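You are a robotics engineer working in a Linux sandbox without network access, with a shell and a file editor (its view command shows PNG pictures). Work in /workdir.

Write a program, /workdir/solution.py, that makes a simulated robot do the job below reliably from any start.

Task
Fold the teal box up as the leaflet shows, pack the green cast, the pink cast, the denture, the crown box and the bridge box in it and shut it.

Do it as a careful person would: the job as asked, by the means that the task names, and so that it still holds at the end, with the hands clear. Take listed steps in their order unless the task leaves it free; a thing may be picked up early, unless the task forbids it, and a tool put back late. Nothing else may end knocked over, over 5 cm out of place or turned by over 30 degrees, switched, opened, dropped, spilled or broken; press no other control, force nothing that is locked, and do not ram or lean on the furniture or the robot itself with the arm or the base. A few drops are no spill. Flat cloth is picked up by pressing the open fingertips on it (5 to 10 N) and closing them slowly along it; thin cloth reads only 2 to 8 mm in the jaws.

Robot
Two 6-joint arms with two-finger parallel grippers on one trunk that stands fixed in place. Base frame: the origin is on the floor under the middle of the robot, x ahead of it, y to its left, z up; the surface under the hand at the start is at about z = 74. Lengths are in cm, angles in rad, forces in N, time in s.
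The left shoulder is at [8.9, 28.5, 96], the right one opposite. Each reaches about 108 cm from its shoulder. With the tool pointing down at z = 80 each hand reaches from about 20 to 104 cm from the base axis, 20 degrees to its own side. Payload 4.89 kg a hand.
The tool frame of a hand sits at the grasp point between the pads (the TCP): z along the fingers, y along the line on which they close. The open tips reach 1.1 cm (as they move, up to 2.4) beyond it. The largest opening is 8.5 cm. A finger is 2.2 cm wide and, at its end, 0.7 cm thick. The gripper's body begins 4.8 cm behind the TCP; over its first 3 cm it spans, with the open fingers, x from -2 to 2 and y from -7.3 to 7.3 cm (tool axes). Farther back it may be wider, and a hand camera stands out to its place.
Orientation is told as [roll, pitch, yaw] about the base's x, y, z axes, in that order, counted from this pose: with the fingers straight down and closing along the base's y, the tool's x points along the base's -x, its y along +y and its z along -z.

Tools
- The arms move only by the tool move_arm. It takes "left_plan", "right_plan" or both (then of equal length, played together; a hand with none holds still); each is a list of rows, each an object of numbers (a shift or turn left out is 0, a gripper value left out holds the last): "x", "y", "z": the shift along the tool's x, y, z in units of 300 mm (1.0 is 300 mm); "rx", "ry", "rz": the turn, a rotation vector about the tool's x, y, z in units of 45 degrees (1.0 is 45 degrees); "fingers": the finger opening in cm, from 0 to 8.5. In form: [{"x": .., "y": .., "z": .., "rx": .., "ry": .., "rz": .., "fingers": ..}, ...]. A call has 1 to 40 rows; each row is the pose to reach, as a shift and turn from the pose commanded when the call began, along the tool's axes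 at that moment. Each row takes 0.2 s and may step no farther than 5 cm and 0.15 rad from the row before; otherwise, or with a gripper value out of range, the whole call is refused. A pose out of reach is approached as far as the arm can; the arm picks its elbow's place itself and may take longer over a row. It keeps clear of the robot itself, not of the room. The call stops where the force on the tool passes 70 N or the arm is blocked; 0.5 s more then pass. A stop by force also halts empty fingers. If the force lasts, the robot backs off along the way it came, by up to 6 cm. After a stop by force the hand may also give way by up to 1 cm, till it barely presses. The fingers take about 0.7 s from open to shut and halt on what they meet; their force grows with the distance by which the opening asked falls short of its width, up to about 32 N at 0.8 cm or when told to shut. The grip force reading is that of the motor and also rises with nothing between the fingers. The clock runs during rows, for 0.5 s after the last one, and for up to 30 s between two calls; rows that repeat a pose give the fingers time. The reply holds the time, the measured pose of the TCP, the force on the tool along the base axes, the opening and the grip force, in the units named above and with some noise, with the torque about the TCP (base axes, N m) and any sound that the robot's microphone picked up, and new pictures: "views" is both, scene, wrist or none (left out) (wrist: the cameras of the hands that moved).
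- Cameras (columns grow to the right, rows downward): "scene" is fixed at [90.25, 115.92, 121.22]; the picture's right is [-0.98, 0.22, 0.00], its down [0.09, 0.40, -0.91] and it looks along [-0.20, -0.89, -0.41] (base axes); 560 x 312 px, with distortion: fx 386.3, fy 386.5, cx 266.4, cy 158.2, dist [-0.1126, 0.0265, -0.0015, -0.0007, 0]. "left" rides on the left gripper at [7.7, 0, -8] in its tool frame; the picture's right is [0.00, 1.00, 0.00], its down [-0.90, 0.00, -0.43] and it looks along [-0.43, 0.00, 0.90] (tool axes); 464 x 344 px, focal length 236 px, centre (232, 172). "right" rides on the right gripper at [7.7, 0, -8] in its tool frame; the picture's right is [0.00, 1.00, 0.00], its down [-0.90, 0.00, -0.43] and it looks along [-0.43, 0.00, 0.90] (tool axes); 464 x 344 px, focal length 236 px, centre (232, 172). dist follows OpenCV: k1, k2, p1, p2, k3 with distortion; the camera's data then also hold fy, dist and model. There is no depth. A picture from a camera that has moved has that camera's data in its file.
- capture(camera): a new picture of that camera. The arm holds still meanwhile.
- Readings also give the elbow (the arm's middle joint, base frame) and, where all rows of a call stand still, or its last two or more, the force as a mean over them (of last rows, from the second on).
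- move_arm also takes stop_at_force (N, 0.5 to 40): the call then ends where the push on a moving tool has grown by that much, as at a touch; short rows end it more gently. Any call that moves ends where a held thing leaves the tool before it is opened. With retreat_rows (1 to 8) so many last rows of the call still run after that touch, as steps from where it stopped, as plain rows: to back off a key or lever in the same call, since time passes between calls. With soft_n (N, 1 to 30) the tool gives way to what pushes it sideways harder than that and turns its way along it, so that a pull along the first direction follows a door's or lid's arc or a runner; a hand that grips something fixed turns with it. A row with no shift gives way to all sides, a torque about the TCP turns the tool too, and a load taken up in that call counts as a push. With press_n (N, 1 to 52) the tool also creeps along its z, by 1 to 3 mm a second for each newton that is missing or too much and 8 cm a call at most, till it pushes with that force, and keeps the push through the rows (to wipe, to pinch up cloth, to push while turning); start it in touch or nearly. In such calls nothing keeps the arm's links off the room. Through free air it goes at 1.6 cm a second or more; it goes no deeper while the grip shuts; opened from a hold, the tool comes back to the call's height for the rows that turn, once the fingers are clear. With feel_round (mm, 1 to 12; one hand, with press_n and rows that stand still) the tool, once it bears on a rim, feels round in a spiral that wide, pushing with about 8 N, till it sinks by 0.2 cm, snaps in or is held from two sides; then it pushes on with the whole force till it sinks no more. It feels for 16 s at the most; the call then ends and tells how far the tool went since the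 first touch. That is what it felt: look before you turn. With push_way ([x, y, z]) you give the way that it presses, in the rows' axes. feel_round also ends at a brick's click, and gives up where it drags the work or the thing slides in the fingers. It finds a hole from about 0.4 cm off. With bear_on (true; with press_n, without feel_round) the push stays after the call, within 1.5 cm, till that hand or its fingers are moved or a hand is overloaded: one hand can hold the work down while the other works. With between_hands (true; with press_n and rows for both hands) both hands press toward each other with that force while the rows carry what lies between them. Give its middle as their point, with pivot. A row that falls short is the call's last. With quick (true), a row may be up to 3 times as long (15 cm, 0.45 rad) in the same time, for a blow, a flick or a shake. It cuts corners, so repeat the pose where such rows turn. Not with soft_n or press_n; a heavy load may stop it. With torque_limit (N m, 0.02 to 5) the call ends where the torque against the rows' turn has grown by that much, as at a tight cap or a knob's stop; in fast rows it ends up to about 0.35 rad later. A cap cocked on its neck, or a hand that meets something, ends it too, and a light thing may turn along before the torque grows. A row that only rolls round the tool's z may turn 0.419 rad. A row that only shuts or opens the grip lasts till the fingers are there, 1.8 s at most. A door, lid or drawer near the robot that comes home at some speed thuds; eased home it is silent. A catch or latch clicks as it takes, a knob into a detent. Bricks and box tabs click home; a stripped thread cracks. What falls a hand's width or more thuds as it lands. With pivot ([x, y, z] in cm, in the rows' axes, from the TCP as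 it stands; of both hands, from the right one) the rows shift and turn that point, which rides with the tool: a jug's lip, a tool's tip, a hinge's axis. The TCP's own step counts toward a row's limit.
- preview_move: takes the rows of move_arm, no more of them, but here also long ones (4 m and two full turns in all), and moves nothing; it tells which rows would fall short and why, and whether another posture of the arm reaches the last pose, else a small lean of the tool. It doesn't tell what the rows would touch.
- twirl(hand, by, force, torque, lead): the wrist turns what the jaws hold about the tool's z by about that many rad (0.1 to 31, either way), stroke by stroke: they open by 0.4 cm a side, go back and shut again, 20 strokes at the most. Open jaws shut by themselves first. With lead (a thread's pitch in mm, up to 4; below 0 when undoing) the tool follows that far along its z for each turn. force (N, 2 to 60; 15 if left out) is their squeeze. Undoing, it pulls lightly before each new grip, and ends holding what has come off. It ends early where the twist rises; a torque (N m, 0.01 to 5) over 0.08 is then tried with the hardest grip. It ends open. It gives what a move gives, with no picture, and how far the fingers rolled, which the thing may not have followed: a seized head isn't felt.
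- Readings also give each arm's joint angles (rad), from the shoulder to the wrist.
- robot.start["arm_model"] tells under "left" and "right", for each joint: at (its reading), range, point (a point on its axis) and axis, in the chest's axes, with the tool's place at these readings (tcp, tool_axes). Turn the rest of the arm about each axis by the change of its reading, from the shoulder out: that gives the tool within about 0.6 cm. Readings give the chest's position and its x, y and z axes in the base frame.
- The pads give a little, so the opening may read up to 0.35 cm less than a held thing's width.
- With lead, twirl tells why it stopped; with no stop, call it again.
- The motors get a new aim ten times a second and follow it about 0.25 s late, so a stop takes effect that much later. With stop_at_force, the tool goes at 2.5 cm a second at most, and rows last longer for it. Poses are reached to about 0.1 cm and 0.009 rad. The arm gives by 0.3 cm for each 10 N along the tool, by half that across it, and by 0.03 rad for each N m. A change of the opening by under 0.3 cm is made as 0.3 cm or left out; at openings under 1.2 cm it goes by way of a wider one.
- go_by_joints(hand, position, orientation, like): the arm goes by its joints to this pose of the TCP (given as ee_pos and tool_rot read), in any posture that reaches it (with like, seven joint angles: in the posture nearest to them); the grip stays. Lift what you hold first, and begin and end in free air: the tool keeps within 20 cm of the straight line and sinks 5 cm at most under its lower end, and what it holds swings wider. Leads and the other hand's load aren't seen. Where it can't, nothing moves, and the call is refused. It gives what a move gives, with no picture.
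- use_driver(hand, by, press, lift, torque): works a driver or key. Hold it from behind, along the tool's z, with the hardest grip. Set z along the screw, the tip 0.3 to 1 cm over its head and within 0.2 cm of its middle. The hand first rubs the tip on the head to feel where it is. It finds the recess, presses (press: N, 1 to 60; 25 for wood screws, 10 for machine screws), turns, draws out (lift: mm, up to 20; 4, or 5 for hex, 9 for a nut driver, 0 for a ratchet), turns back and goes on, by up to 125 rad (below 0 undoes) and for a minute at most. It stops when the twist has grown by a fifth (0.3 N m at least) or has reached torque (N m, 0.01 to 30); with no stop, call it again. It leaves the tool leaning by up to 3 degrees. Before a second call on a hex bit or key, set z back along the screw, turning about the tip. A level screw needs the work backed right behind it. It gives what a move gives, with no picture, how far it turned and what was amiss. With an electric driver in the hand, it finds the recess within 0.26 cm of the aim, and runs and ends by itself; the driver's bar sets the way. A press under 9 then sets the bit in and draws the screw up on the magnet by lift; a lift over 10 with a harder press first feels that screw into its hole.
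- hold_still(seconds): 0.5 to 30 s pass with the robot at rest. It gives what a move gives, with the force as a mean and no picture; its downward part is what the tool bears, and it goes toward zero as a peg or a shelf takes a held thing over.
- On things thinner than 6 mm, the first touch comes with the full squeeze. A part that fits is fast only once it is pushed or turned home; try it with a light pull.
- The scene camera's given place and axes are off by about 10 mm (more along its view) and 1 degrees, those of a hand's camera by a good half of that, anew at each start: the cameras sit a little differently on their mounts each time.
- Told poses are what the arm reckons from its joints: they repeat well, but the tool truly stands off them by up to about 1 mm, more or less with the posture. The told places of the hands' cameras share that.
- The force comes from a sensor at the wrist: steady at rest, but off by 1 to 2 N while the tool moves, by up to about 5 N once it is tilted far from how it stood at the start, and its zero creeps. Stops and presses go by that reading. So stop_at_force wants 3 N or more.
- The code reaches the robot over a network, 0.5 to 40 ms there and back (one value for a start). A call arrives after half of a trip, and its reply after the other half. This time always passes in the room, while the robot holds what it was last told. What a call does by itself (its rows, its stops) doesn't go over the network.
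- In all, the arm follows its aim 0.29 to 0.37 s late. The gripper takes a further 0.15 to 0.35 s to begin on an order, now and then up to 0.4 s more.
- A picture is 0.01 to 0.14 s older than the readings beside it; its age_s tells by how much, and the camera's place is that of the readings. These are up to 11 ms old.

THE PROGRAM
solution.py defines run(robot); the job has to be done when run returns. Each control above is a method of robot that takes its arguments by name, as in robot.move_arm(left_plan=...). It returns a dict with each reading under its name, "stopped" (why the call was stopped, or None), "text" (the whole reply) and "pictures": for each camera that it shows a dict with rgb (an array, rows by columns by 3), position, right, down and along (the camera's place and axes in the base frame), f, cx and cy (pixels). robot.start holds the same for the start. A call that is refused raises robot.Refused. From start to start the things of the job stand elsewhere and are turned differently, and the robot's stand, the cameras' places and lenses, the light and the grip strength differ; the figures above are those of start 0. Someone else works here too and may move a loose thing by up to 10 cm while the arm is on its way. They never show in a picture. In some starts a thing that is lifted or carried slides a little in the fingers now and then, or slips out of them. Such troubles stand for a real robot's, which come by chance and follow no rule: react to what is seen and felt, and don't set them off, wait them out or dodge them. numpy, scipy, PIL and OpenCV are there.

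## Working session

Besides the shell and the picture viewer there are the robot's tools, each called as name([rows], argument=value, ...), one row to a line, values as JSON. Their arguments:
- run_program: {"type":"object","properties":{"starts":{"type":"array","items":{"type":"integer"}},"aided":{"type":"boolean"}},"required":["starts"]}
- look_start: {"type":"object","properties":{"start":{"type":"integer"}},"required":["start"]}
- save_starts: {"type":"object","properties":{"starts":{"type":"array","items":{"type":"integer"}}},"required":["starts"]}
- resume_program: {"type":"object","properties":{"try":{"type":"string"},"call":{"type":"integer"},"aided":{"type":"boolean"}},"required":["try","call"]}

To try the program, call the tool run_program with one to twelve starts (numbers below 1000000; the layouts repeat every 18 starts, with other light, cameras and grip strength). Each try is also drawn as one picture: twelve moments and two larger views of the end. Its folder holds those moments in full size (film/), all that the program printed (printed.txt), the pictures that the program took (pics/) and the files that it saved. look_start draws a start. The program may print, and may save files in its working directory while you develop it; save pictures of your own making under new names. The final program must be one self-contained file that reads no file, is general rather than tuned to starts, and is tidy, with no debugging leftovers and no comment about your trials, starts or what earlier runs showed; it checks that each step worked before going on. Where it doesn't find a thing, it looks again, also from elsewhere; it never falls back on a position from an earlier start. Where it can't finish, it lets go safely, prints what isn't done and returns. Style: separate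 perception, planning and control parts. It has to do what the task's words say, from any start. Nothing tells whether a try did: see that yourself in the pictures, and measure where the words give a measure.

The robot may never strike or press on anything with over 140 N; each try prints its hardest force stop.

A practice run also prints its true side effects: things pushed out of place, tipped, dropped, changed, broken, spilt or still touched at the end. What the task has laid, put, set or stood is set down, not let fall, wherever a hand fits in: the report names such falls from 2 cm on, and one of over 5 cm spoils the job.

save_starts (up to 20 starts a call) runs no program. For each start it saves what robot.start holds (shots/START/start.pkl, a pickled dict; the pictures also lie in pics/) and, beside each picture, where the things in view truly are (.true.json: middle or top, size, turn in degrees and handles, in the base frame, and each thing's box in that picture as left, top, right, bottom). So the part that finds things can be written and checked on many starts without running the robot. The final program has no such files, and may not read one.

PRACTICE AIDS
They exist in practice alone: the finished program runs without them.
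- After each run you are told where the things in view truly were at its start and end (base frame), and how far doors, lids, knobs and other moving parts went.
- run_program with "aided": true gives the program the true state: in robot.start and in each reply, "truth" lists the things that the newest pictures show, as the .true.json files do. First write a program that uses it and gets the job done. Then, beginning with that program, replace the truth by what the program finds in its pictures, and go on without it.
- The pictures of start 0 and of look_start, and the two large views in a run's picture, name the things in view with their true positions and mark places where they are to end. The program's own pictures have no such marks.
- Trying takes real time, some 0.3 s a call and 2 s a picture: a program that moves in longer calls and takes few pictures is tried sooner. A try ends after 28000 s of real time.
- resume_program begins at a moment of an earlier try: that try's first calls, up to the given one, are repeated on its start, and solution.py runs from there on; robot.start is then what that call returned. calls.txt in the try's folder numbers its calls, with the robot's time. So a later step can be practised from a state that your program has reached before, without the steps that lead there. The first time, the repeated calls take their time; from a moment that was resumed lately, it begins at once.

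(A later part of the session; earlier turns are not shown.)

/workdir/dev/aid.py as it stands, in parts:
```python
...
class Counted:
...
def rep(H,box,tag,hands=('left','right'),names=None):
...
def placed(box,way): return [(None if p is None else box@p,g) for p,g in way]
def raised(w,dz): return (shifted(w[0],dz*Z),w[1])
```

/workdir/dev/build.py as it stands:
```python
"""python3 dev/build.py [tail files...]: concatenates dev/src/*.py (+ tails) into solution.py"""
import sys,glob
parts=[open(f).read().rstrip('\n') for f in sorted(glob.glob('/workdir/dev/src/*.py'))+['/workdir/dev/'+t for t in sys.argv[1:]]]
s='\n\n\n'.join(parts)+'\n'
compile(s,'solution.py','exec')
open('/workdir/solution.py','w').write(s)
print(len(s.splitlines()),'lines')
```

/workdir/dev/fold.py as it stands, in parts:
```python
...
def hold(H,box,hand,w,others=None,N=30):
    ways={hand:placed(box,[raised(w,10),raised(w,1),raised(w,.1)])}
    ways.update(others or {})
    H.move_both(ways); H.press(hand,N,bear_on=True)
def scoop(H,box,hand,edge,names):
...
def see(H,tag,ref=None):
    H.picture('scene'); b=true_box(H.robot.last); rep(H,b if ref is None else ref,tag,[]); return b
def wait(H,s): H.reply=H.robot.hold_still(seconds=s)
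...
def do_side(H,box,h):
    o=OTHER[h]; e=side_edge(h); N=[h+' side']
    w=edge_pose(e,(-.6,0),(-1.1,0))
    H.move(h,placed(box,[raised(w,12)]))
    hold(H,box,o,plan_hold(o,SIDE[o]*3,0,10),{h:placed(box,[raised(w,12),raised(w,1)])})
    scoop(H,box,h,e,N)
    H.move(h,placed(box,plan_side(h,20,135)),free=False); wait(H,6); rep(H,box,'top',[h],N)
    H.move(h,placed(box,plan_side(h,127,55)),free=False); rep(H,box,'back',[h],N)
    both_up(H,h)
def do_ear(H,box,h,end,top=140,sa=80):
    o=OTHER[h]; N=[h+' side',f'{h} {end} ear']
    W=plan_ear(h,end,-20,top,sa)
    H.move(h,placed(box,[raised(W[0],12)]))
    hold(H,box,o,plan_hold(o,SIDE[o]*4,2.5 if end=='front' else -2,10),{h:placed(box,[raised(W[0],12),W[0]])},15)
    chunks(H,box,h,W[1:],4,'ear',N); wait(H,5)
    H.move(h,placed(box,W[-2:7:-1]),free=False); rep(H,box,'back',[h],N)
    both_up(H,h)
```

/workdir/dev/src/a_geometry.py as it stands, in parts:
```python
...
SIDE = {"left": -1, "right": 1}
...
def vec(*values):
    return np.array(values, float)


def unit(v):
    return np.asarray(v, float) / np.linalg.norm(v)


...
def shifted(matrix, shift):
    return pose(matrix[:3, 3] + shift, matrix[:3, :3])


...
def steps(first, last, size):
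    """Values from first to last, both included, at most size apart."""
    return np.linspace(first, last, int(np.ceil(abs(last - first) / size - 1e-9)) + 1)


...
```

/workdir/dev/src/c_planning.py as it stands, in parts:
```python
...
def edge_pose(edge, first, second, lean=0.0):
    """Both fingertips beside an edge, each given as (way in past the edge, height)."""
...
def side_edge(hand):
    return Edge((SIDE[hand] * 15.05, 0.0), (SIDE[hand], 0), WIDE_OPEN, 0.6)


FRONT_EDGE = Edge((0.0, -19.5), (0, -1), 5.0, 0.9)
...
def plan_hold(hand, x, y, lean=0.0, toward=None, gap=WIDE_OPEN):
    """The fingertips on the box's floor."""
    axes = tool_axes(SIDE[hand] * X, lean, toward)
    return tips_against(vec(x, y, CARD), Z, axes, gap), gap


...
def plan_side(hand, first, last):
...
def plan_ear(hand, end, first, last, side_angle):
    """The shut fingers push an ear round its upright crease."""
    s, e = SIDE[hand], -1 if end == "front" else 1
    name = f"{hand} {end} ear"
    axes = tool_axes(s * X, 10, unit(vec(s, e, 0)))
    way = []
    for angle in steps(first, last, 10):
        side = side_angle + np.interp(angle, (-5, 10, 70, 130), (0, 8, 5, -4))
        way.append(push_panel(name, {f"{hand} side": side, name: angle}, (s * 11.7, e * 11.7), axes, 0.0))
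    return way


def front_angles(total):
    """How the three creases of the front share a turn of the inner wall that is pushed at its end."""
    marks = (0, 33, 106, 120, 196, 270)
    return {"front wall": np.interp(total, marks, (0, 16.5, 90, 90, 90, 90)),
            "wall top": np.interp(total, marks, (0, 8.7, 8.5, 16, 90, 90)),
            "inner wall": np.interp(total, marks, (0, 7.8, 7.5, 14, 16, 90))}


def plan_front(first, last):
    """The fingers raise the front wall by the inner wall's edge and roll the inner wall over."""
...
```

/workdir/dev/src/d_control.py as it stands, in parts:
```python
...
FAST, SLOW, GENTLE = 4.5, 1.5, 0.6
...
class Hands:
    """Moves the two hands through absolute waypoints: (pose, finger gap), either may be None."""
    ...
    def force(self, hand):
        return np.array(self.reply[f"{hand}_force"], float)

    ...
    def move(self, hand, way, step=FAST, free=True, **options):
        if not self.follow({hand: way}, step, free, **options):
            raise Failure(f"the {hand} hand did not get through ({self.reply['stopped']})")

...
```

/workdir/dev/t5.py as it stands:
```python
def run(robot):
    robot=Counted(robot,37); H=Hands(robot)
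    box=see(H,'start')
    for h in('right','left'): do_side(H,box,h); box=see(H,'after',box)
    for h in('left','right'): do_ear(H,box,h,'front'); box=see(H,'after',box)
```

resume_program(try="runs/011_start0", call=37, aided=true)

```text
start 0: the program ran to its end; ended at 179 s after 53 calls; force stops 0; side effects: none; picture: runs/015_start0/film.png
truly, at the start (base frame, cm): teal box middle [70.1, 18.4, 74.1], turned -26.0 degrees; green cast middle [87.8, 61.0, 75.3], turned 139.0 degrees; teal box inside top [70.2, 18.5, 74.3], turned -26.0 degrees; pink cast middle [102.7, 57.6, 75.3], turned 34.0 degrees; denture middle [52.0, -7.0, 75.0], turned -132.0 degrees; crown box middle [71.9, -9.0, 75.1], turned -21.0 degrees; bridge box middle [44.0, 12.1, 75.1], turned -93.0 degrees; teal box left back ear middle [63.7, 33.5, 74.1], turned to 0.0 degrees (shut 90.0, open 0.0); teal box left side middle [59.0, 23.9, 74.1], turned to 0.0 degrees (shut 90.0, open 0.0); teal box inner wall middle [62.5, 3.1, 74.1], turned to -0.0 degrees (shut 90.0, open 0.0); teal box left lid wing middle [69.5, 42.8, 74.1], turned to 0.0 degrees (shut 90.0, open 0.0); teal box wall top middle [63.9, 5.8, 74.1], turned to -0.0 degrees (shut 90.0, open 0.0); teal box front wall middle [65.2, 8.6, 74.1], turned to -0.0 degrees (shut 90.0, open 0.0); teal box left front ear middle [54.2, 14.2, 74.1], turned to -0.0 degrees (shut 90.0, open 0.0); teal box back wall middle [74.9, 28.2, 74.1], turned to -0.0 degrees (shut 90.0, open 0.0); teal box right front ear middle [76.4, 3.2, 74.1], turned to -0.0 degrees (shut 90.0, open 0.0)
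truly, at the end (base frame, cm): teal box middle [55.1, 5.9, 74.2], turned -66.0 degrees; green cast middle [87.8, 61.0, 75.3], turned 139.0 degrees; teal box inside top [55.3, 6.0, 74.3], turned -66.0 degrees; pink cast middle [102.7, 57.6, 75.3], turned 34.0 degrees; denture middle [56.0, -31.1, 75.0], turned -132.0 degrees; crown box middle [66.0, -36.0, 75.1], turned -21.0 degrees; bridge box middle [47.0, -22.0, 75.1], turned -93.0 degrees; teal box left side middle [50.9, 15.4, 76.8], turned to 74.2 degrees (shut 90.0, open 0.0); teal box right front ear middle [50.5, -4.5, 77.6], turned to 77.7 degrees (shut 90.0, open 0.0); teal box left back ear middle [60.7, 19.8, 76.8], turned to 0.1 degrees (shut 90.0, open 0.0); teal box left front ear middle [44.3, 9.5, 77.6], turned to 77.9 degrees (shut 90.0, open 0.0); teal box back wall middle [65.1, 10.3, 74.1], turned to -0.0 degrees (shut 90.0, open 0.0); teal box front wall middle [45.1, 1.5, 74.2], turned to 0.0 degrees (shut 90.0, open 0.0); teal box wall top middle [42.3, 0.2, 74.2], turned to -0.0 degrees (shut 90.0, open 0.0); teal box right side middle [59.3, -3.6, 76.8], turned to 73.9 degrees (shut 90.0, open 0.0); teal box inner wall middle [39.5, -1.0, 74.2], turned to -0.0 degrees (shut 90.0, open 0.0)
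truly, parts that move: teal box left back ear turns from 90 (shut) to 0 (open) degrees: 0 at the start, 0 to 0.1 on the way, 0.1 at the end; teal box left side turns from 90 (shut) to 0 (open) degrees: 0 at the start, 0 to 133.2 on the way, 74.2 at the end; teal box inner wall turns from 90 (shut) to 0 (open) degrees: -0 at the start, -0 to -0 on the way, -0 at the end; teal box left lid wing turns from 90 (shut) to 0 (open) degrees: 0 at the start, 0 to 0 on the way, 0 at the end; teal box wall top turns from 90 (shut) to 0 (open) degrees: -0 at the start, -0 to -0 on the way, -0 at the end; teal box front wall turns from 90 (shut) to 0 (open) degrees: -0 at the start, -0 to -0 on the way, 0 at the end; teal box left front ear turns from 90 (shut) to 0 (open) degrees: -0 at the start, -0 to 134.7 on the way, 77.9 at the end; teal box back wall turns from 90 (shut) to 0 (open) degrees: -0 at the start, -0 to -0 on the way, -0 at the end
38] F[ 5.3 -1.8 -1.1] g8.53 | RS=6
[45] B in t=88 box 0.00,-0.00,-0.0 z74.1 tl0 |r [16.41  0.04  0.36] F[ 5.8 -0.5 -0.7] g8.48 | RS=5
[46] lean t=90 box -0.00,0.03,0.1 z74.1 tl0 |r [15.82  0.02  0.56] F[ 3.   1.2 -2.8] g8.53 | RS=16
[48] top t=100 box -0.03,0.03,0.2 z74.1 tl0 |r [ 7.21 -0.06  3.84] F[1.5 1.3 1.4] g8.53 | RS=133
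[49] back t=103 box -0.00,0.04,0.2 z74.1 tl0 |r [13.26 -0.02  3.06] F[-1.3 -0.1 -0.1] g8.53 | RS=78
[52] after t=106 box -0.00,0.04,0.2 z74.2 tl0 | RS=78
[56] beside t=114 box -0.01,0.01,0.0 z74.1 tl0 |l [-16.93   0.02   0.04] F[-0.1 -0.8 -0.1] g8.53 | LS=0
[57] bite 0.20 push 5.5 t=115 box 0.01,0.04,-0.1 z74.1 tl0 |l [-16.41   0.06   0.05] F[-5.6 -1.3  0.5] g8.53 | LS=-0
[58] A up t=116 box 0.02,0.04,-0.2 z74.1 tl0 |l [-16.35   0.09   0.29] F[-8.1 -0.2 -1.2] g8.53 | LS=5
[59] B in t=118 box 0.03,0.04,-0.2 z74.1 tl0 |l [-16.36  -0.06   0.32] F[-7.7 -0.2 -0.2] g8.53 | LS=6
[60] lean t=119 box 0.05,0.06,-0.2 z74.1 tl0 |l [-15.69  -0.03   0.59] F[-8.2 -1.  -2.2] g8.53 | LS=16
[62] top t=130 box 0.09,0.06,-0.2 z74.1 tl0 |l [-7.22 -0.02  3.76] F[-2.6 -0.9  1.9] g8.53 | LS=133
[63] back t=132 box 0.06,0.04,-0.1 z74.1 tl0 |l [-13.28  -0.     3.03] F[-2.  -1.1  0.5] g8.53 | LS=78
[66] after t=135 box 0.06,0.04,-0.1 z74.1 tl0 | LS=78 RS=78
[70] ear0 t=142 box 0.02,0.03,-0.1 z74.1 tl0 |l [ -9.86 -12.     2.16] F[-1.7 -1.   0.3] g0.00 | LS=84 LFE=18
[71] ear4 t=143 box 0.02,0.04,0.1 z74.1 tl0 |l [ -7.32 -11.21   2.38] F[-1.8 -1.7  0.6] g0.00 | LS=86 LFE=55
[72] ear8 t=145 box 0.02,0.06,0.0 z74.1 tl0 |l [-6.   -8.61  2.79] F[-1.1 -2.5  0.8] g0.00 | LS=85 LFE=98
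[73] ear12 t=146 box 0.02,0.08,-0.1 z74.1 tl0 |l [-6.47 -5.98  3.02] F[-0.2 -2.   0.8] g0.00 | LS=77 LFE=135
[75] back t=154 box 0.03,0.08,-0.0 z74.1 tl0 |l [ -7.29 -11.18   2.42] F[-0.2 -1.1  0.2] g0.00 | LS=74 LFE=78
[78] after t=156 box 0.03,0.08,-0.0 z74.2 tl0 | LS=74 RS=78 LFE=78
[82] ear0 t=164 box -0.01,0.00,0.1 z74.1 tl0 |r [  9.84 -11.95   2.23] F[2.  0.2 0. ] g0.00 | RS=84 RFE=19
[83] ear4 t=166 box -0.01,-0.00,0.1 z74.1 tl0 |r [  7.27 -11.21   2.47] F[ 1.7 -0.5  0. ] g0.00 | RS=87 RFE=56
[84] ear8 t=167 box -0.00,-0.00,0.0 z74.1 tl0 |r [ 5.99 -8.62  2.87] F[ 0.5 -1.5  0.5] g0.00 | RS=84 RFE=98
[85] ear12 t=169 box 0.01,-0.00,0.0 z74.1 tl0 |r [ 6.52 -5.96  3.1 ] F[-0.  -0.8  0.6] g0.00 | RS=76 RFE=134
[87] back t=177 box 0.02,0.01,0.0 z74.1 tl0 |r [  7.29 -11.22   2.42] F[0.2 0.2 0.2] g0.00 | RS=74 RFE=78
[90] after t=179 box 0.02,0.01,0.0 z74.2 tl0 | LS=74 RS=74 LFE=78 RFE=78
```

```bash
cd /workdir && cat > dev/t6.py <<'EOF'
def run(robot):
    robot=Counted(robot,90); H=Hands(robot)
    box=see(H,'start')
    h,o='right','left'; e=FRONT_EDGE; N=['left side','right side','left front ear','right front ear','front wall','wall top','inner wall']
    w=edge_pose(e,(-.6,0),(-1.1,0))
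    H.move(h,placed(box,[raised(w,14)]))
    hold(H,box,o,plan_hold(o,-3.5,5,25,unit([-1,1,0]),0),{h:placed(box,[raised(w,14),raised(w,1)])})
    scoop(H,box,h,e,N)
    W=plan_front(16,250); A=steps(16,250,6)
    for i in range(0,len(W),2):
        H.move(h,placed(box,W[i:i+2]),SLOW,free=False); rep(H,box,f'{A[i+1]:.0f}',[h],N)
EOF
python3 dev/build.py aid.py fold.py t6.py
```

```text
568 lines
```

resume_program(try="runs/015_start0", call=90, aided=true)

```text
start 0: the program crashed; ended at 213 s after 25 calls; force stops 0; side effects: case box is still touched; case box inner is still touched; picture: runs/016_start0/film.png
truly, at the start (base frame, cm): teal box middle [70.1, 18.4, 74.1], turned -26.0 degrees; green cast middle [87.8, 61.0, 75.3], turned 139.0 degrees; teal box inside top [70.2, 18.5, 74.3], turned -26.0 degrees; pink cast middle [102.7, 57.6, 75.3], turned 34.0 degrees; denture middle [52.0, -7.0, 75.0], turned -132.0 degrees; crown box middle [71.9, -9.0, 75.1], turned -21.0 degrees; bridge box middle [44.0, 12.1, 75.1], turned -93.0 degrees; teal box left back ear middle [63.7, 33.5, 74.1], turned to 0.0 degrees (shut 90.0, open 0.0); teal box left side middle [59.0, 23.9, 74.1], turned to 0.0 degrees (shut 90.0, open 0.0); teal box inner wall middle [62.5, 3.1, 74.1], turned to -0.0 degrees (shut 90.0, open 0.0); teal box left lid wing middle [69.5, 42.8, 74.1], turned to 0.0 degrees (shut 90.0, open 0.0); teal box wall top middle [63.9, 5.8, 74.1], turned to -0.0 degrees (shut 90.0, open 0.0); teal box front wall middle [65.2, 8.6, 74.1], turned to -0.0 degrees (shut 90.0, open 0.0); teal box left front ear middle [54.2, 14.2, 74.1], turned to -0.0 degrees (shut 90.0, open 0.0); teal box back wall middle [74.9, 28.2,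 74.1], turned to -0.0 degrees (shut 90.0, open 0.0); teal box right front ear middle [76.4, 3.2, 74.1], turned to -0.0 degrees (shut 90.0, open 0.0)
truly, at the end (base frame, cm): teal box middle [55.4, 5.9, 74.1], turned -66.0 degrees; green cast middle [87.8, 61.0, 75.3], turned 139.0 degrees; teal box inside top [55.5, 6.0, 74.3], turned -66.0 degrees; pink cast middle [102.7, 57.6, 75.3], turned 34.0 degrees; denture middle [56.0, -31.1, 75.0], turned -132.0 degrees; crown box middle [66.0, -36.0, 75.1], turned -21.0 degrees; teal box inner wall middle [51.4, 4.2, 80.4], turned to 30.8 degrees (shut 90.0, open 0.0); teal box wall top middle [48.7, 3.0, 79.8], turned to 45.2 degrees (shut 90.0, open 0.0); teal box front wall middle [48.2, 2.7, 76.9], turned to 96.4 degrees (shut 90.0, open 0.0); teal box back wall middle [65.4, 10.4, 74.1], turned to 0.0 degrees (shut 90.0, open 0.0); teal box left back ear middle [61.0, 19.7, 76.8], turned to 0.1 degrees (shut 90.0, open 0.0); teal box left side middle [51.2, 15.3, 76.8], turned to 77.1 degrees (shut 90.0, open 0.0); teal box left front ear middle [46.5, 10.6, 77.4], turned to 123.9 degrees (shut 90.0, open 0.0); teal box right front ear middle [53.0, -3.8, 77.4], turned to 124.3 degrees (shut 90.0, open 0.0); teal box right side middle [59.6, -3.5, 76.8], turned to 77.0 degrees (shut 90.0, open 0.0); teal box right back ear middle [69.4, 0.9, 76.8], turned to 0.0 degrees (shut 90.0, open 0.0)
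truly, parts that move: teal box left back ear turns from 90 (shut) to 0 (open) degrees: 0 at the start, 0 to 0.1 on the way, 0.1 at the end; teal box left side turns from 90 (shut) to 0 (open) degrees: 0 at the start, 0 to 133.2 on the way, 77.1 at the end; teal box inner wall turns from 90 (shut) to 0 (open) degrees: -0 at the start, -0 to 30.8 on the way, 30.8 at the end; teal box left lid wing turns from 90 (shut) to 0 (open) degrees: 0 at the start, 0 to 0 on the way, 0 at the end; teal box wall top turns from 90 (shut) to 0 (open) degrees: -0 at the start, -0 to 47.3 on the way, 45.2 at the end; teal box front wall turns from 90 (shut) to 0 (open) degrees: -0 at the start, -0 to 96.6 on the way, 96.4 at the end; teal box left front ear turns from 90 (shut) to 0 (open) degrees: -0 at the start, -0 to 134.7 on the way, 123.9 at the end; teal box back wall turns from 90 (shut) to 0 (open) degrees: -0 at the start, -0 to -0 on the way, 0 at the end
9 WT=6 IW=5
[101] 34 t=195 box 0.09,0.20,0.2 z74.1 tl0 |r [ -0.05 -18.87   3.33] F[ 0.5 -3.7  0.9] g5.07 | LS=74 LFE=78 RFE=78 FW=15 WT=10 IW=9
[102] 46 t=196 box 0.09,0.18,0.2 z74.1 tl0 |r [ -0.02 -17.62   5.12] F[ 1.2 -2.6  0.9] g5.07 | LS=74 LFE=78 RFE=78 FW=25 WT=11 IW=10
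[103] 58 t=197 box 0.10,0.19,0.2 z74.1 tl0 |r [ -0.03 -15.81   6.71] F[ 2.1 -2.   0.6] g5.04 | LS=74 LFE=78 RFE=78 FW=38 WT=11 IW=10
[104] 70 t=198 box 0.10,0.20,0.2 z74.1 tl0 |r [ -0.01 -14.1    8.02] F[ 1.5 -1.8  0.9] g5.04 | LS=74 LFE=78 RFE=78 FW=52 WT=8 IW=8
[105] 82 t=199 box 0.08,0.20,0.2 z74.1 tl0 |r [ -0.04 -12.33   8.8 ] F[ 1.7 -1.8  1.1] g5.04 | LS=73 LFE=80 RFE=80 FW=64 WT=8 IW=7
[106] 94 t=200 box 0.09,0.21,0.2 z74.1 tl0 |r [ -0.05 -10.31   9.29] F[ 1.9 -1.8  1.4] g5.04 | LS=73 LFE=85 RFE=85 FW=77 WT=8 IW=7
[107] 106 t=202 box 0.09,0.21,0.2 z74.1 tl0 |r [-0.03 -7.9  10.51] F[ 1.7 -1.9  0.5] g5.04 | LS=73 LFE=91 RFE=91 FW=90 WT=6 IW=6
[108] 118 t=203 box 0.10,0.22,0.2 z74.1 tl0 |r [-0.06 -6.91 10.17] F[ 2.  -1.7  3.4] g5.04 | LS=73 LFE=98 RFE=98 FW=92 WT=10 IW=9
[109] 130 t=204 box 0.09,0.22,0.3 z74.1 tl0 |r [-0.06 -6.1   9.66] F[ 1.4 -2.2  4.6] g5.07 | LS=73 LFE=108 RFE=108 FW=95 WT=13 IW=11
[110] 142 t=205 box 0.10,0.22,0.3 z74.1 tl0 |r [-0.05 -5.36  8.91] F[ 0.7 -1.3  5.4] g5.07 | LS=72 RS=72 LFE=109 RFE=109 FW=96 WT=23 IW=14
[111] 154 t=206 box 0.10,0.22,0.2 z74.1 tl0 |r [-0.04 -4.76  8.14] F[ 1.1 -0.6  6.1] g5.07 | LS=72 RS=72 LFE=110 RFE=110 FW=96 WT=35 IW=14
[112] 166 t=207 box 0.11,0.22,0.2 z74.1 tl0 |r [-0.03 -4.3   7.44] F[1.9 0.1 7.7] g5.07 | LS=74 RS=74 LFE=116 RFE=116 FW=96 WT=45 IW=15
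[113] 178 t=209 box 0.10,0.25,0.3 z74.1 tl0 |r [-0.05 -4.07  6.83] F[ 0.9 -0.   8.5] g5.07 | LS=76 RS=75 LFE=120 RFE=121 FW=96 WT=47 IW=22
[114] 190 t=211 box 0.10,0.23,0.2 z74.1 tl0 |r [-0.07 -3.97  6.66] F[ 0.9 -5.6 19.8] g5.25 | LS=76 RS=76 LFE=122 RFE=123 FW=97 WT=46 IW=25
Traceback (most recent call last):
  File "solution.py", line 568, in run
    H.move(h,placed(box,W[i:i+2]),SLOW,free=False); rep(H,box,f'{A[i+1]:.0f}',[h],N)
    ~~~~~~^^^^^^^^^^^^^^^^^^^^^^^^^^^^^^^^^^^^^^^^
  File "solution.py", line 439, in move
    raise Failure(f"the {hand} hand did not get through ({self.reply['stopped']})")
<run_path>.Failure: the right hand did not get through (None)
```

```bash
cd /workdir && cat $(ls -d runs/* | tail -1)/printed.txt | head -20
```

```text
[91] start t=179 box 0.00,0.00,-0.0 z74.2 tl0 | LS=74 RS=74 LFE=78 RFE=78
[95] beside t=187 box 0.01,0.02,-0.0 z74.1 tl0 |r [ -0.14 -21.41   0.07] F[ 0.  -0.2  0.4] g5.04 | LS=74 LFE=78 RFE=78 FW=0 WT=-0 IW=-0
[96] bite 0.20 push 5.9 t=188 box 0.02,0.05,-0.0 z74.1 tl0 |r [ -0.14 -20.92   0.01] F[-0.6 -6.2  0.7] g5.04 | LS=74 LFE=78 RFE=78 FW=0 WT=-0 IW=-0
[97] A up t=190 box 0.03,0.09,0.1 z74.1 tl0 |r [ -0.14 -20.81   0.45] F[-0.6 -5.3  0.2] g5.04 | LS=74 LFE=78 RFE=78 FW=3 WT=2 IW=1
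[98] B in t=191 box 0.06,0.15,0.1 z74.1 tl0 |r [  0.07 -20.82   0.47] F[-0.1 -5.2  0.4] g5.04 | LS=74 LFE=78 RFE=78 FW=3 WT=2 IW=1
[99] lean t=193 box 0.09,0.19,0.2 z74.1 tl0 |r [  0.02 -20.14   0.64] F[ 1.8 -1.2  1. ] g5.04 | LS=74 LFE=78 RFE=78 FW=6 WT=3 IW=3
[100] 22 t=194 box 0.09,0.19,0.2 z74.1 tl0 |r [ -0.03 -19.68   1.77] F[ 3.2 -3.4  0.7] g5.04 | LS=74 LFE=78 RFE=78 FW=9 WT=6 IW=5
[101] 34 t=195 box 0.09,0.20,0.2 z74.1 tl0 |r [ -0.05 -18.87   3.33] F[ 0.5 -3.7  0.9] g5.07 | LS=74 LFE=78 RFE=78 FW=15 WT=10 IW=9
[102] 46 t=196 box 0.09,0.18,0.2 z74.1 tl0 |r [ -0.02 -17.62   5.12] F[ 1.2 -2.6  0.9] g5.07 | LS=74 LFE=78 RFE=78 FW=25 WT=11 IW=10
[103] 58 t=197 box 0.10,0.19,0.2 z74.1 tl0 |r [ -0.03 -15.81   6.71] F[ 2.1 -2.   0.6] g5.04 | LS=74 LFE=78 RFE=78 FW=38 WT=11 IW=10
[104] 70 t=198 box 0.10,0.20,0.2 z74.1 tl0 |r [ -0.01 -14.1    8.02] F[ 1.5 -1.8  0.9] g5.04 | LS=74 LFE=78 RFE=78 FW=52 WT=8 IW=8
[105] 82 t=199 box 0.08,0.20,0.2 z74.1 tl0 |r [ -0.04 -12.33   8.8 ] F[ 1.7 -1.8  1.1] g5.04 | LS=73 LFE=80 RFE=80 FW=64 WT=8 IW=7
[106] 94 t=200 box 0.09,0.21,0.2 z74.1 tl0 |r [ -0.05 -10.31   9.29] F[ 1.9 -1.8  1.4] g5.04 | LS=73 LFE=85 RFE=85 FW=77 WT=8 IW=7
[107] 106 t=202 box 0.09,0.21,0.2 z74.1 tl0 |r [-0.03 -7.9  10.51] F[ 1.7 -1.9  0.5] g5.04 | LS=73 LFE=91 RFE=91 FW=90 WT=6 IW=6
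[108] 118 t=203 box 0.10,0.22,0.2 z74.1 tl0 |r [-0.06 -6.91 10.17] F[ 2.  -1.7  3.4] g5.04 | LS=73 LFE=98 RFE=98 FW=92 WT=10 IW=9
[109] 130 t=204 box 0.09,0.22,0.3 z74.1 tl0 |r [-0.06 -6.1   9.66] F[ 1.4 -2.2  4.6] g5.07 | LS=73 LFE=108 RFE=108 FW=95 WT=13 IW=11
[110] 142 t=205 box 0.10,0.22,0.3 z74.1 tl0 |r [-0.05 -5.36  8.91] F[ 0.7 -1.3  5.4] g5.07 | LS=72 RS=72 LFE=109 RFE=109 FW=96 WT=23 IW=14
[111] 154 t=206 box 0.10,0.22,0.2 z74.1 tl0 |r [-0.04 -4.76  8.14] F[ 1.1 -0.6  6.1] g5.07 | LS=72 RS=72 LFE=110 RFE=110 FW=96 WT=35 IW=14
[112] 166 t=207 box 0.11,0.22,0.2 z74.1 tl0 |r [-0.03 -4.3   7.44] F[1.9 0.1 7.7] g5.07 | LS=74 RS=74 LFE=116 RFE=116 FW=96 WT=45 IW=15
[113] 178 t=209 box 0.10,0.25,0.3 z74.1 tl0 |r [-0.05 -4.07  6.83] F[ 0.9 -0.   8.5] g5.07 | LS=76 RS=75 LFE=120 RFE=121 FW=96 WT=47 IW=22
```

```bash
cd /workdir && cat > dev/t4.py <<'EOF'
def run(robot):
    robot=Counted(robot,72); H=Hands(robot)
    box=see(H,'start')
    h='left'; o='right'; N=['left side','left front ear','left back ear','front wall','back wall']
    w=plan_side(h,40,40)[0]
    out=(shifted(w[0],vec(-1.5,0,0)),8.5)
    hold(H,box,o,plan_hold(o,4,0,15),{h:placed(box,[raised(out,10),out])})
    H.move(h,placed(box,plan_side(h,50,132)),free=False)
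    for top in(136,140,144,148,152,156,160):
        H.move(h,placed(box,plan_side(h,top,top)*2),free=False); rep(H,box,f'top {top}',[h],N)
    wait(H,6); rep(H,box,f'waited',[h],N)
    H.move(h,placed(box,plan_side(h,160,60)),free=False); rep(H,box,f'   rest',[h],N)
EOF
python3 dev/build.py aid.py fold.py t4.py
```

```text
569 lines
```

resume_program(try="runs/012_start0", call=72, aided=true)

```text
start 0: the program ran to its end; ended at 149 s after 13 calls; force stops 0; side effects: case box is still touched; picture: runs/017_start0/film.png
truly, at the start (base frame, cm): teal box middle [70.1, 18.4, 74.1], turned -26.0 degrees; green cast middle [87.8, 61.0, 75.3], turned 139.0 degrees; teal box inside top [70.2, 18.5, 74.3], turned -26.0 degrees; pink cast middle [102.7, 57.6, 75.3], turned 34.0 degrees; denture middle [52.0, -7.0, 75.0], turned -132.0 degrees; crown box middle [71.9, -9.0, 75.1], turned -21.0 degrees; bridge box middle [44.0, 12.1, 75.1], turned -93.0 degrees; teal box left back ear middle [63.7, 33.5, 74.1], turned to 0.0 degrees (shut 90.0, open 0.0); teal box left side middle [59.0, 23.9, 74.1], turned to 0.0 degrees (shut 90.0, open 0.0); teal box inner wall middle [62.5, 3.1, 74.1], turned to -0.0 degrees (shut 90.0, open 0.0); teal box left lid wing middle [69.5, 42.8, 74.1], turned to 0.0 degrees (shut 90.0, open 0.0); teal box wall top middle [63.9, 5.8, 74.1], turned to -0.0 degrees (shut 90.0, open 0.0); teal box front wall middle [65.2, 8.6, 74.1], turned to -0.0 degrees (shut 90.0, open 0.0); teal box left front ear middle [54.2, 14.2, 74.1], turned to -0.0 degrees (shut 90.0, open 0.0); teal box back wall middle [74.9, 28.2, 74.1], turned to -0.0 degrees (shut 90.0, open 0.0); teal box right front ear middle [76.4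, 3.2, 74.1], turned to -0.0 degrees (shut 90.0, open 0.0)
truly, at the end (base frame, cm): teal box middle [55.1, 6.1, 74.1], turned -66.0 degrees; green cast middle [87.8, 61.0, 75.3], turned 139.0 degrees; teal box inside top [55.2, 6.2, 74.3], turned -66.0 degrees; pink cast middle [102.7, 57.6, 75.3], turned 34.0 degrees; denture middle [56.0, -31.1, 75.0], turned -132.0 degrees; crown box middle [66.0, -36.0, 75.1], turned -21.0 degrees; teal box left side middle [51.2, 14.8, 76.9], turned to 93.4 degrees (shut 90.0, open 0.0); teal box right side middle [59.7, -4.3, 76.3], turned to 52.3 degrees (shut 90.0, open 0.0); teal box left front ear middle [41.2, 12.2, 77.0], turned to -36.6 degrees (shut 90.0, open 0.0); teal box left back ear middle [59.8, 20.5, 77.0], turned to -36.6 degrees (shut 90.0, open 0.0); teal box back wall middle [65.1, 10.5, 74.1], turned to 0.0 degrees (shut 90.0, open 0.0); teal box front wall middle [45.1, 1.7, 74.2], turned to 0.0 degrees (shut 90.0, open 0.0); teal box right back ear middle [69.5, 0.1, 76.3], turned to 0.0 degrees (shut 90.0, open 0.0); teal box right front ear middle [49.8, -8.6, 76.3], turned to 0.0 degrees (shut 90.0, open 0.0); teal box wall top middle [42.3, 0.4, 74.2], turned to 0.0 degrees (shut 90.0, open 0.0); teal box inner wall middle [39.5, -0.8, 74.2], turned to 0.0 degrees (shut 90.0, open 0.0)
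truly, parts that move: teal box left back ear turns from 90 (shut) to 0 (open) degrees: 0 at the start, -66.7 to 0 on the way, -36.6 at the end; teal box left side turns from 90 (shut) to 0 (open) degrees: 0 at the start, 0 to 157.3 on the way, 93.4 at the end; teal box inner wall turns from 90 (shut) to 0 (open) degrees: -0 at the start, -0 to -0 on the way, 0 at the end; teal box left lid wing turns from 90 (shut) to 0 (open) degrees: 0 at the start, 0 to 0 on the way, 0 at the end; teal box wall top turns from 90 (shut) to 0 (open) degrees: -0 at the start, -0 to -0 on the way, 0 at the end; teal box front wall turns from 90 (shut) to 0 (open) degrees: -0 at the start, -0 to -0 on the way, 0 at the end; teal box left front ear turns from 90 (shut) to 0 (open) degrees: -0 at the start, -66.8 to -0 on the way, -36.6 at the end; teal box back wall turns from 90 (shut) to 0 (open) degrees: -0 at the start, -0 to -0 on the way, 0 at the end
[73] start t=124 box 0.00,0.00,0.0 z74.2 tl0 | LS=51 RS=52
[77] top 136 t=132 box 0.04,0.02,-0.1 z74.1 tl0 |l [-7.18 -0.02  3.7 ] F[-3.9  0.4  1.9] g8.53 | LS=134 LFE=-0 LBE=-0 FW=0 BW=0
[78] top 140 t=133 box 0.04,0.02,-0.0 z74.1 tl0 |l [-6.96 -0.03  3.54] F[-4.8  0.2  3.1] g8.53 | LS=138 LFE=-6 LBE=-5 FW=0 BW=0
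[79] top 144 t=134 box 0.04,0.04,-0.0 z74.1 tl0 |l [-6.75 -0.02  3.32] F[-6.5 -0.8  4.4] g8.55 | LS=141 LFE=-13 LBE=-13 FW=0 BW=0
[80] top 148 t=135 box 0.04,0.03,0.0 z74.1 tl0 |l [-6.57 -0.01  3.15] F[-8.3  1.1  5.6] g8.55 | LS=144 LFE=-20 LBE=-20 FW=0 BW=0
[81] top 152 t=136 box 0.04,0.03,0.0 z74.1 tl0 |l [-6.37 -0.    2.92] F[-9.4 -0.1  7.7] g8.55 | LS=147 LFE=-28 LBE=-28 FW=0 BW=0
[82] top 156 t=137 box 0.06,0.05,-0.0 z74.1 tl0 |l [-6.22 -0.02  2.65] F[-9.1 -1.   7.5] g8.55 | LS=151 LFE=-42 LBE=-42 FW=0 BW=0
[83] top 160 t=138 box 0.05,0.04,0.0 z74.1 tl0 |l [-5.96 -0.    2.17] F[-7.1  0.1  4.8] g8.55 | LS=157 LFE=-64 LBE=-64 FW=0 BW=0
[84] waited t=145 box 0.06,0.07,-0.1 z74.1 tl0 |l [-5.9   0.02  2.14] F[-5.5  0.6  4.2] g8.55 | LS=157 LFE=-67 LBE=-67 FW=0 BW=0
[85]    rest t=148 box 0.05,0.06,-0.1 z74.1 tl0 |l [-12.91  -0.05   3.29] F[-1.6 -0.7  0.6] g8.53 | LS=93 LFE=-37 LBE=-37 FW=0 BW=0
```

```bash
cd /workdir && python3 - <<'EOF'
s=open('dev/src/c_planning.py').read()
s=s.replace("(-5, 10, 70, 130), (0, 8, 5, -4)","(-5, 10, 70, 130), (0, 2, 1, -2)")
s=s.replace('''    marks = (0, 33, 106, 120, 196, 270)
    return {"front wall": np.interp(total, marks, (0, 16.5, 90, 90, 90, 90)),
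            "wall top": np.interp(total, marks, (0, 8.7, 8.5, 16, 90, 90)),
            "inner wall": np.interp(total, marks, (0, 7.8, 7.5, 14, 16, 90))}''','''    marks = (0, 35, 102, 117, 195, 270)
    return {"front wall": np.interp(total, marks, (0, 15, 90, 90, 90, 90)),
            "wall top": np.interp(total, marks, (0, 10, 6, 14, 90, 90)),
            "inner wall": np.interp(total, marks, (0, 10, 6, 13, 15, 90))}''')
open('dev/src/c_planning.py','w').write(s)
s=open('dev/fold.py').read()
s=s.replace("plan_side(h,20,135)","plan_side(h,20,152)").replace("plan_side(h,127,55)","plan_side(h,144,64)").replace("top=140,sa=80","top=155,sa=87").replace("plan_ear(h,end,-20,top,sa)","plan_ear(h,end,-35,top,sa)").replace("W[-2:7:-1]","W[-2:9:-1]").replace("e=side_edge(h); N=[h+' side']","e=side_edge(h); N=[h+' side',h+' front ear']").replace("plan_hold(o,SIDE[o]*3,0,10)","plan_hold(o,SIDE[o]*4,0,12)")
s+='''
def do_front(H,box,last=250,n=2):
    h,o='right','left'; e=FRONT_EDGE; N=['left side','right side','left front ear','right front ear','front wall','wall top','inner wall']
    w=edge_pose(e,(-.6,0),(-1.1,0))
    H.move(h,placed(box,[raised(w,14)]))
    hold(H,box,o,plan_hold(o,-3.5,5,25,unit([-1,1,0]),0),{h:placed(box,[raised(w,14),raised(w,1)])})
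    scoop(H,box,h,e,N[-3:])
    H.move(h,placed(box,plan_front(16,76)),SLOW,free=False)
    W=plan_front(82,last); A=steps(82,last,6)
    for i in range(0,len(W),n):
        H.move(h,placed(box,W[i:i+n]),SLOW,free=False); rep(H,box,f'{A[i:i+n][-1]:.0f}',[h],N)
        if np.linalg.norm(H.force(h))>25: break
'''
open('dev/fold.py','w').write(s)
EOF
echo "    do_front(H,box)" >> dev/t5.py; python3 dev/build.py aid.py fold.py t5.py
```

```text
575 lines
```

resume_program(try="runs/011_start0", call=37, aided=true)

```text
start 0: the program ran to its end; ended at 210 s after 74 calls; force stops 0; side effects: case box is still touched; case box inner is still touched; picture: runs/018_start0/film.png
truly, at the start (base frame, cm): teal box middle [70.1, 18.4, 74.1], turned -26.0 degrees; green cast middle [87.8, 61.0, 75.3], turned 139.0 degrees; teal box inside top [70.2, 18.5, 74.3], turned -26.0 degrees; pink cast middle [102.7, 57.6, 75.3], turned 34.0 degrees; denture middle [52.0, -7.0, 75.0], turned -132.0 degrees; crown box middle [71.9, -9.0, 75.1], turned -21.0 degrees; bridge box middle [44.0, 12.1, 75.1], turned -93.0 degrees; teal box left back ear middle [63.7, 33.5, 74.1], turned to 0.0 degrees (shut 90.0, open 0.0); teal box left side middle [59.0, 23.9, 74.1], turned to 0.0 degrees (shut 90.0, open 0.0); teal box inner wall middle [62.5, 3.1, 74.1], turned to -0.0 degrees (shut 90.0, open 0.0); teal box left lid wing middle [69.5, 42.8, 74.1], turned to 0.0 degrees (shut 90.0, open 0.0); teal box wall top middle [63.9, 5.8, 74.1], turned to -0.0 degrees (shut 90.0, open 0.0); teal box front wall middle [65.2, 8.6, 74.1], turned to -0.0 degrees (shut 90.0, open 0.0); teal box left front ear middle [54.2, 14.2, 74.1], turned to -0.0 degrees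 (shut 90.0, open 0.0); teal box back wall middle [74.9, 28.2, 74.1], turned to -0.0 degrees (shut 90.0, open 0.0); teal box right front ear middle [76.4, 3.2, 74.1], turned to -0.0 degrees (shut 90.0, open 0.0)
truly, at the end (base frame, cm): teal box middle [55.4, 5.9, 74.1], turned -66.0 degrees; green cast middle [87.8, 61.0, 75.3], turned 139.0 degrees; teal box inside top [55.5, 6.0, 74.3], turned -66.0 degrees; pink cast middle [102.7, 57.6, 75.3], turned 34.0 degrees; denture middle [56.0, -31.1, 75.0], turned -132.0 degrees; crown box middle [66.0, -36.0, 75.1], turned -21.0 degrees; teal box inner wall middle [51.1, 4.0, 80.1], turned to 44.1 degrees (shut 90.0, open 0.0); teal box wall top middle [48.4, 2.8, 79.9], turned to 44.0 degrees (shut 90.0, open 0.0); teal box front wall middle [48.0, 2.7, 76.9], turned to 92.4 degrees (shut 90.0, open 0.0); teal box back wall middle [65.4, 10.4, 74.1], turned to 0.0 degrees (shut 90.0, open 0.0); teal box left back ear middle [60.8, 20.1, 76.8], turned to -13.5 degrees (shut 90.0, open 0.0); teal box left side middle [51.3, 15.1, 76.9], turned to 81.4 degrees (shut 90.0, open 0.0); teal box left front ear middle [46.0, 9.7, 77.3], turned to 104.5 degrees (shut 90.0, open 0.0); teal box right front ear middle [51.9, -3.6, 77.3], turned to 104.5 degrees (shut 90.0, open 0.0); teal box right side middle [59.5, -3.2, 76.9], turned to 81.4 degrees (shut 90.0, open 0.0); teal box right back ear middle [69.5, 0.5, 76.8], turned to -12.7 degrees (shut 90.0, open 0.0)
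truly, parts that move: teal box left back ear turns from 90 (shut) to 0 (open) degrees: 0 at the start, -29.7 to 0.1 on the way, -13.5 at the end; teal box left side turns from 90 (shut) to 0 (open) degrees: 0 at the start, 0 to 147.4 on the way, 81.4 at the end; teal box inner wall turns from 90 (shut) to 0 (open) degrees: -0 at the start, -0 to 44.1 on the way, 44.1 at the end; teal box left lid wing turns from 90 (shut) to 0 (open) degrees: 0 at the start, 0 to 0 on the way, 0 at the end; teal box wall top turns from 90 (shut) to 0 (open) degrees: -0 at the start, -0 to 50.6 on the way, 44 at the end; teal box front wall turns from 90 (shut) to 0 (open) degrees: -0 at the start, -0 to 92.7 on the way, 92.4 at the end; teal box left front ear turns from 90 (shut) to 0 (open) degrees: -0 at the start, -29.8 to 149 on the way, 104.5 at the end; teal box back wall turns from 90 (shut) to 0 (open) degrees: -0 at the start, -0 to -0 on the way, 0 at the end
  0. ] g0.00 | RS=91 RFE=38
[85] ear8 t=168 box -0.01,-0.01,0.0 z74.1 tl0 |r [ 5.99 -9.52  2.36] F[ 1.3 -1.1  0. ] g0.00 | RS=92 RFE=83
[86] ear12 t=169 box -0.01,-0.01,0.0 z74.1 tl0 |r [ 5.68 -6.97  2.52] F[ 0.  -0.9  0.5] g0.00 | RS=89 RFE=123
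[87] ear16 t=170 box -0.01,-0.01,0.0 z74.1 tl0 |r [ 6.71 -5.06  2.43] F[-0.2 -0.9  0.7] g0.00 | RS=82 RFE=149
[89] back t=178 box -0.01,0.01,0.1 z74.1 tl0 |r [  6.93 -10.89   2.32] F[ 0.7  0.3 -0.4] g0.00 | RS=80 RFE=87
[92] after t=181 box -0.01,-0.00,0.1 z74.2 tl0 | LS=81 RS=80 LFE=87 RFE=87 LBE=-14
[96] beside t=190 box 0.00,0.01,0.0 z74.1 tl0 |r [ -0.13 -21.31   0.04] F[0.1 0.2 0.3] g5.04 | FW=0 WT=0 IW=0
[97] bite 0.20 push 8.7 t=191 box 0.03,0.10,-0.0 z74.1 tl0 |r [ -0.12 -20.84  -0.01] F[ 0.2 -8.5  2.9] g5.04 | FW=0 WT=-0 IW=0
[98] A up t=192 box 0.04,0.14,0.1 z74.1 tl0 |r [ -0.17 -20.79   0.46] F[-0.3 -5.4  0.7] g5.04 | FW=3 WT=2 IW=1
[99] B in t=194 box 0.04,0.14,0.1 z74.1 tl0 |r [  0.08 -20.84   0.43] F[-0.2 -4.   2.2] g5.04 | FW=3 WT=2 IW=1
[100] lean t=195 box 0.05,0.17,0.1 z74.1 tl0 |r [  0.03 -20.17   0.58] F[ 1.4 -2.7  1.2] g5.04 | FW=6 WT=3 IW=2
[102] 88 t=199 box 0.05,0.21,0.2 z74.1 tl0 |r [ -0.01 -10.96   9.07] F[ 1.3 -1.3  0.2] g5.04 | LS=81 RS=80 LFE=87 RFE=87 FW=73 WT=7 IW=6
[103] 100 t=200 box 0.05,0.21,0.2 z74.1 tl0 |r [-0.   -8.78  9.31] F[ 2.8 -1.4  1.5] g5.04 | LS=81 RS=80 LFE=89 RFE=89 FW=86 WT=7 IW=6
[104] 112 t=202 box 0.05,0.21,0.2 z74.1 tl0 |r [-0.01 -7.32 10.26] F[ 1.5 -2.4  0.8] g5.04 | LS=80 RS=80 LFE=96 RFE=95 FW=91 WT=9 IW=8
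[105] 124 t=203 box 0.06,0.22,0.2 z74.1 tl0 |r [-0.01 -6.37  9.86] F[ 2.1 -2.2  4.8] g5.07 | LS=80 RS=80 LFE=105 RFE=105 FW=92 WT=14 IW=12
[106] 136 t=204 box 0.06,0.22,0.2 z74.1 tl0 |r [-0.04 -5.54  9.21] F[ 1.5 -1.4  5.3] g5.07 | LS=80 RS=80 LFE=106 RFE=106 FW=93 WT=24 IW=14
[107] 148 t=205 box 0.06,0.21,0.2 z74.1 tl0 |r [-0.02 -4.93  8.39] F[ 1.1 -0.7  5.2] g5.07 | LS=80 RS=80 LFE=106 RFE=106 FW=93 WT=37 IW=14
[108] 160 t=206 box 0.06,0.22,0.2 z74.1 tl0 |r [-0.02 -4.42  7.54] F[0.3 0.3 4.8] g5.07 | LS=80 RS=80 LFE=104 RFE=105 FW=92 WT=50 IW=14
[109] 172 t=207 box 0.06,0.22,0.2 z74.1 tl0 |r [-0.02 -4.18  7.02] F[ 1.3 -4.6  8.1] g5.07 | LS=80 RS=80 LFE=105 RFE=105 FW=92 WT=51 IW=21
[110] 184 t=209 box 0.07,0.21,0.2 z74.1 tl0 |r [-0.03 -4.09  6.62] F[ 1.7 -9.7 16.5] g5.07 | LS=81 RS=81 LFE=105 RFE=105 FW=92 WT=48 IW=32
[111] 196 t=210 box 0.06,0.22,0.2 z74.1 tl0 |r [-0.07 -4.1   6.34] F[  1.4 -12.6  24.8] g5.20 | LS=81 RS=81 LFE=104 RFE=104 FW=92 WT=44 IW=44
```

```bash
cd /workdir && cat $(ls -d runs/* | tail -1)/printed.txt | grep -E "top|back|after|ear[0-9]"
```

```text
[48] top t=101 box -0.04,0.06,0.3 z74.1 tl0 |r [6.39 0.04 3.01] F[ 8.3 -1.4  4.9] g8.53 | RS=147 RFE=-28
[49] back t=104 box -0.02,0.05,0.2 z74.1 tl0 |r [12.66 -0.04  3.54] F[-1.2 -0.   0. ] g8.53 | RS=86 RFE=-13
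[52] after t=107 box -0.02,0.06,0.1 z74.2 tl0 | RS=86 RFE=-13 RBE=-13
[62] top t=130 box 0.16,0.08,-0.2 z74.1 tl0 |l [-6.32  0.04  2.88] F[-9.8  0.1  5.1] g8.55 | LS=147 LFE=-30
[63] back t=133 box 0.15,0.09,-0.1 z74.1 tl0 |l [-12.63  -0.03   3.54] F[-1.7 -0.9  0.9] g8.53 | LS=86 LFE=-14
[66] after t=136 box 0.15,0.08,-0.1 z74.2 tl0 | LS=86 RS=86 LFE=-14 RFE=-13 LBE=-14 RBE=-13
[70] ear0 t=142 box 0.00,0.02,-0.0 z74.1 tl0 |l [-10.69 -11.84   2.16] F[-1.  -1.1  0.5] g0.00 | LS=86 LFE=5
[71] ear4 t=143 box 0.00,0.02,-0.0 z74.1 tl0 |l [ -8.15 -11.77   2.26] F[-1.8 -1.4  0.1] g0.00 | LS=91 LFE=38
[72] ear8 t=145 box 0.00,0.03,0.0 z74.1 tl0 |l [-5.99 -9.56  2.39] F[-0.8 -2.   1.3] g0.00 | LS=92 LFE=83
[73] ear12 t=146 box -0.00,0.04,0.0 z74.1 tl0 |l [-5.67 -7.09  2.52] F[-0.8 -1.9  0.6] g0.00 | LS=89 LFE=122
[74] ear16 t=147 box -0.00,0.05,0.0 z74.1 tl0 |l [-6.71 -5.13  2.46] F[ 0.1 -2.1  0.6] g0.00 | LS=82 LFE=149
[76] back t=156 box -0.00,0.05,-0.0 z74.1 tl0 |l [ -6.92 -10.93   2.28] F[-0.6 -0.9  0.7] g0.00 | LS=81 LFE=87
[79] after t=158 box -0.00,0.05,-0.0 z74.2 tl0 | LS=81 RS=86 LFE=87 RFE=-13 RBE=-13
[83] ear0 t=165 box -0.01,-0.00,0.1 z74.1 tl0 |r [ 10.68 -11.83   2.13] F[ 1.2  0.5 -0.1] g0.00 | RS=86 RFE=6
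[84] ear4 t=166 box -0.02,0.00,0.1 z74.1 tl0 |r [  8.22 -11.75   2.21] F[ 2.2 -0.1  0. ] g0.00 | RS=91 RFE=38
[85] ear8 t=168 box -0.01,-0.01,0.0 z74.1 tl0 |r [ 5.99 -9.52  2.36] F[ 1.3 -1.1  0. ] g0.00 | RS=92 RFE=83
[86] ear12 t=169 box -0.01,-0.01,0.0 z74.1 tl0 |r [ 5.68 -6.97  2.52] F[ 0.  -0.9  0.5] g0.00 | RS=89 RFE=123
[87] ear16 t=170 box -0.01,-0.01,0.0 z74.1 tl0 |r [ 6.71 -5.06  2.43] F[-0.2 -0.9  0.7] g0.00 | RS=82 RFE=149
[89] back t=178 box -0.01,0.01,0.1 z74.1 tl0 |r [  6.93 -10.89   2.32] F[ 0.7  0.3 -0.4] g0.00 | RS=80 RFE=87
[92] after t=181 box -0.01,-0.00,0.1 z74.2 tl0 | LS=81 RS=80 LFE=87 RFE=87 LBE=-14
```

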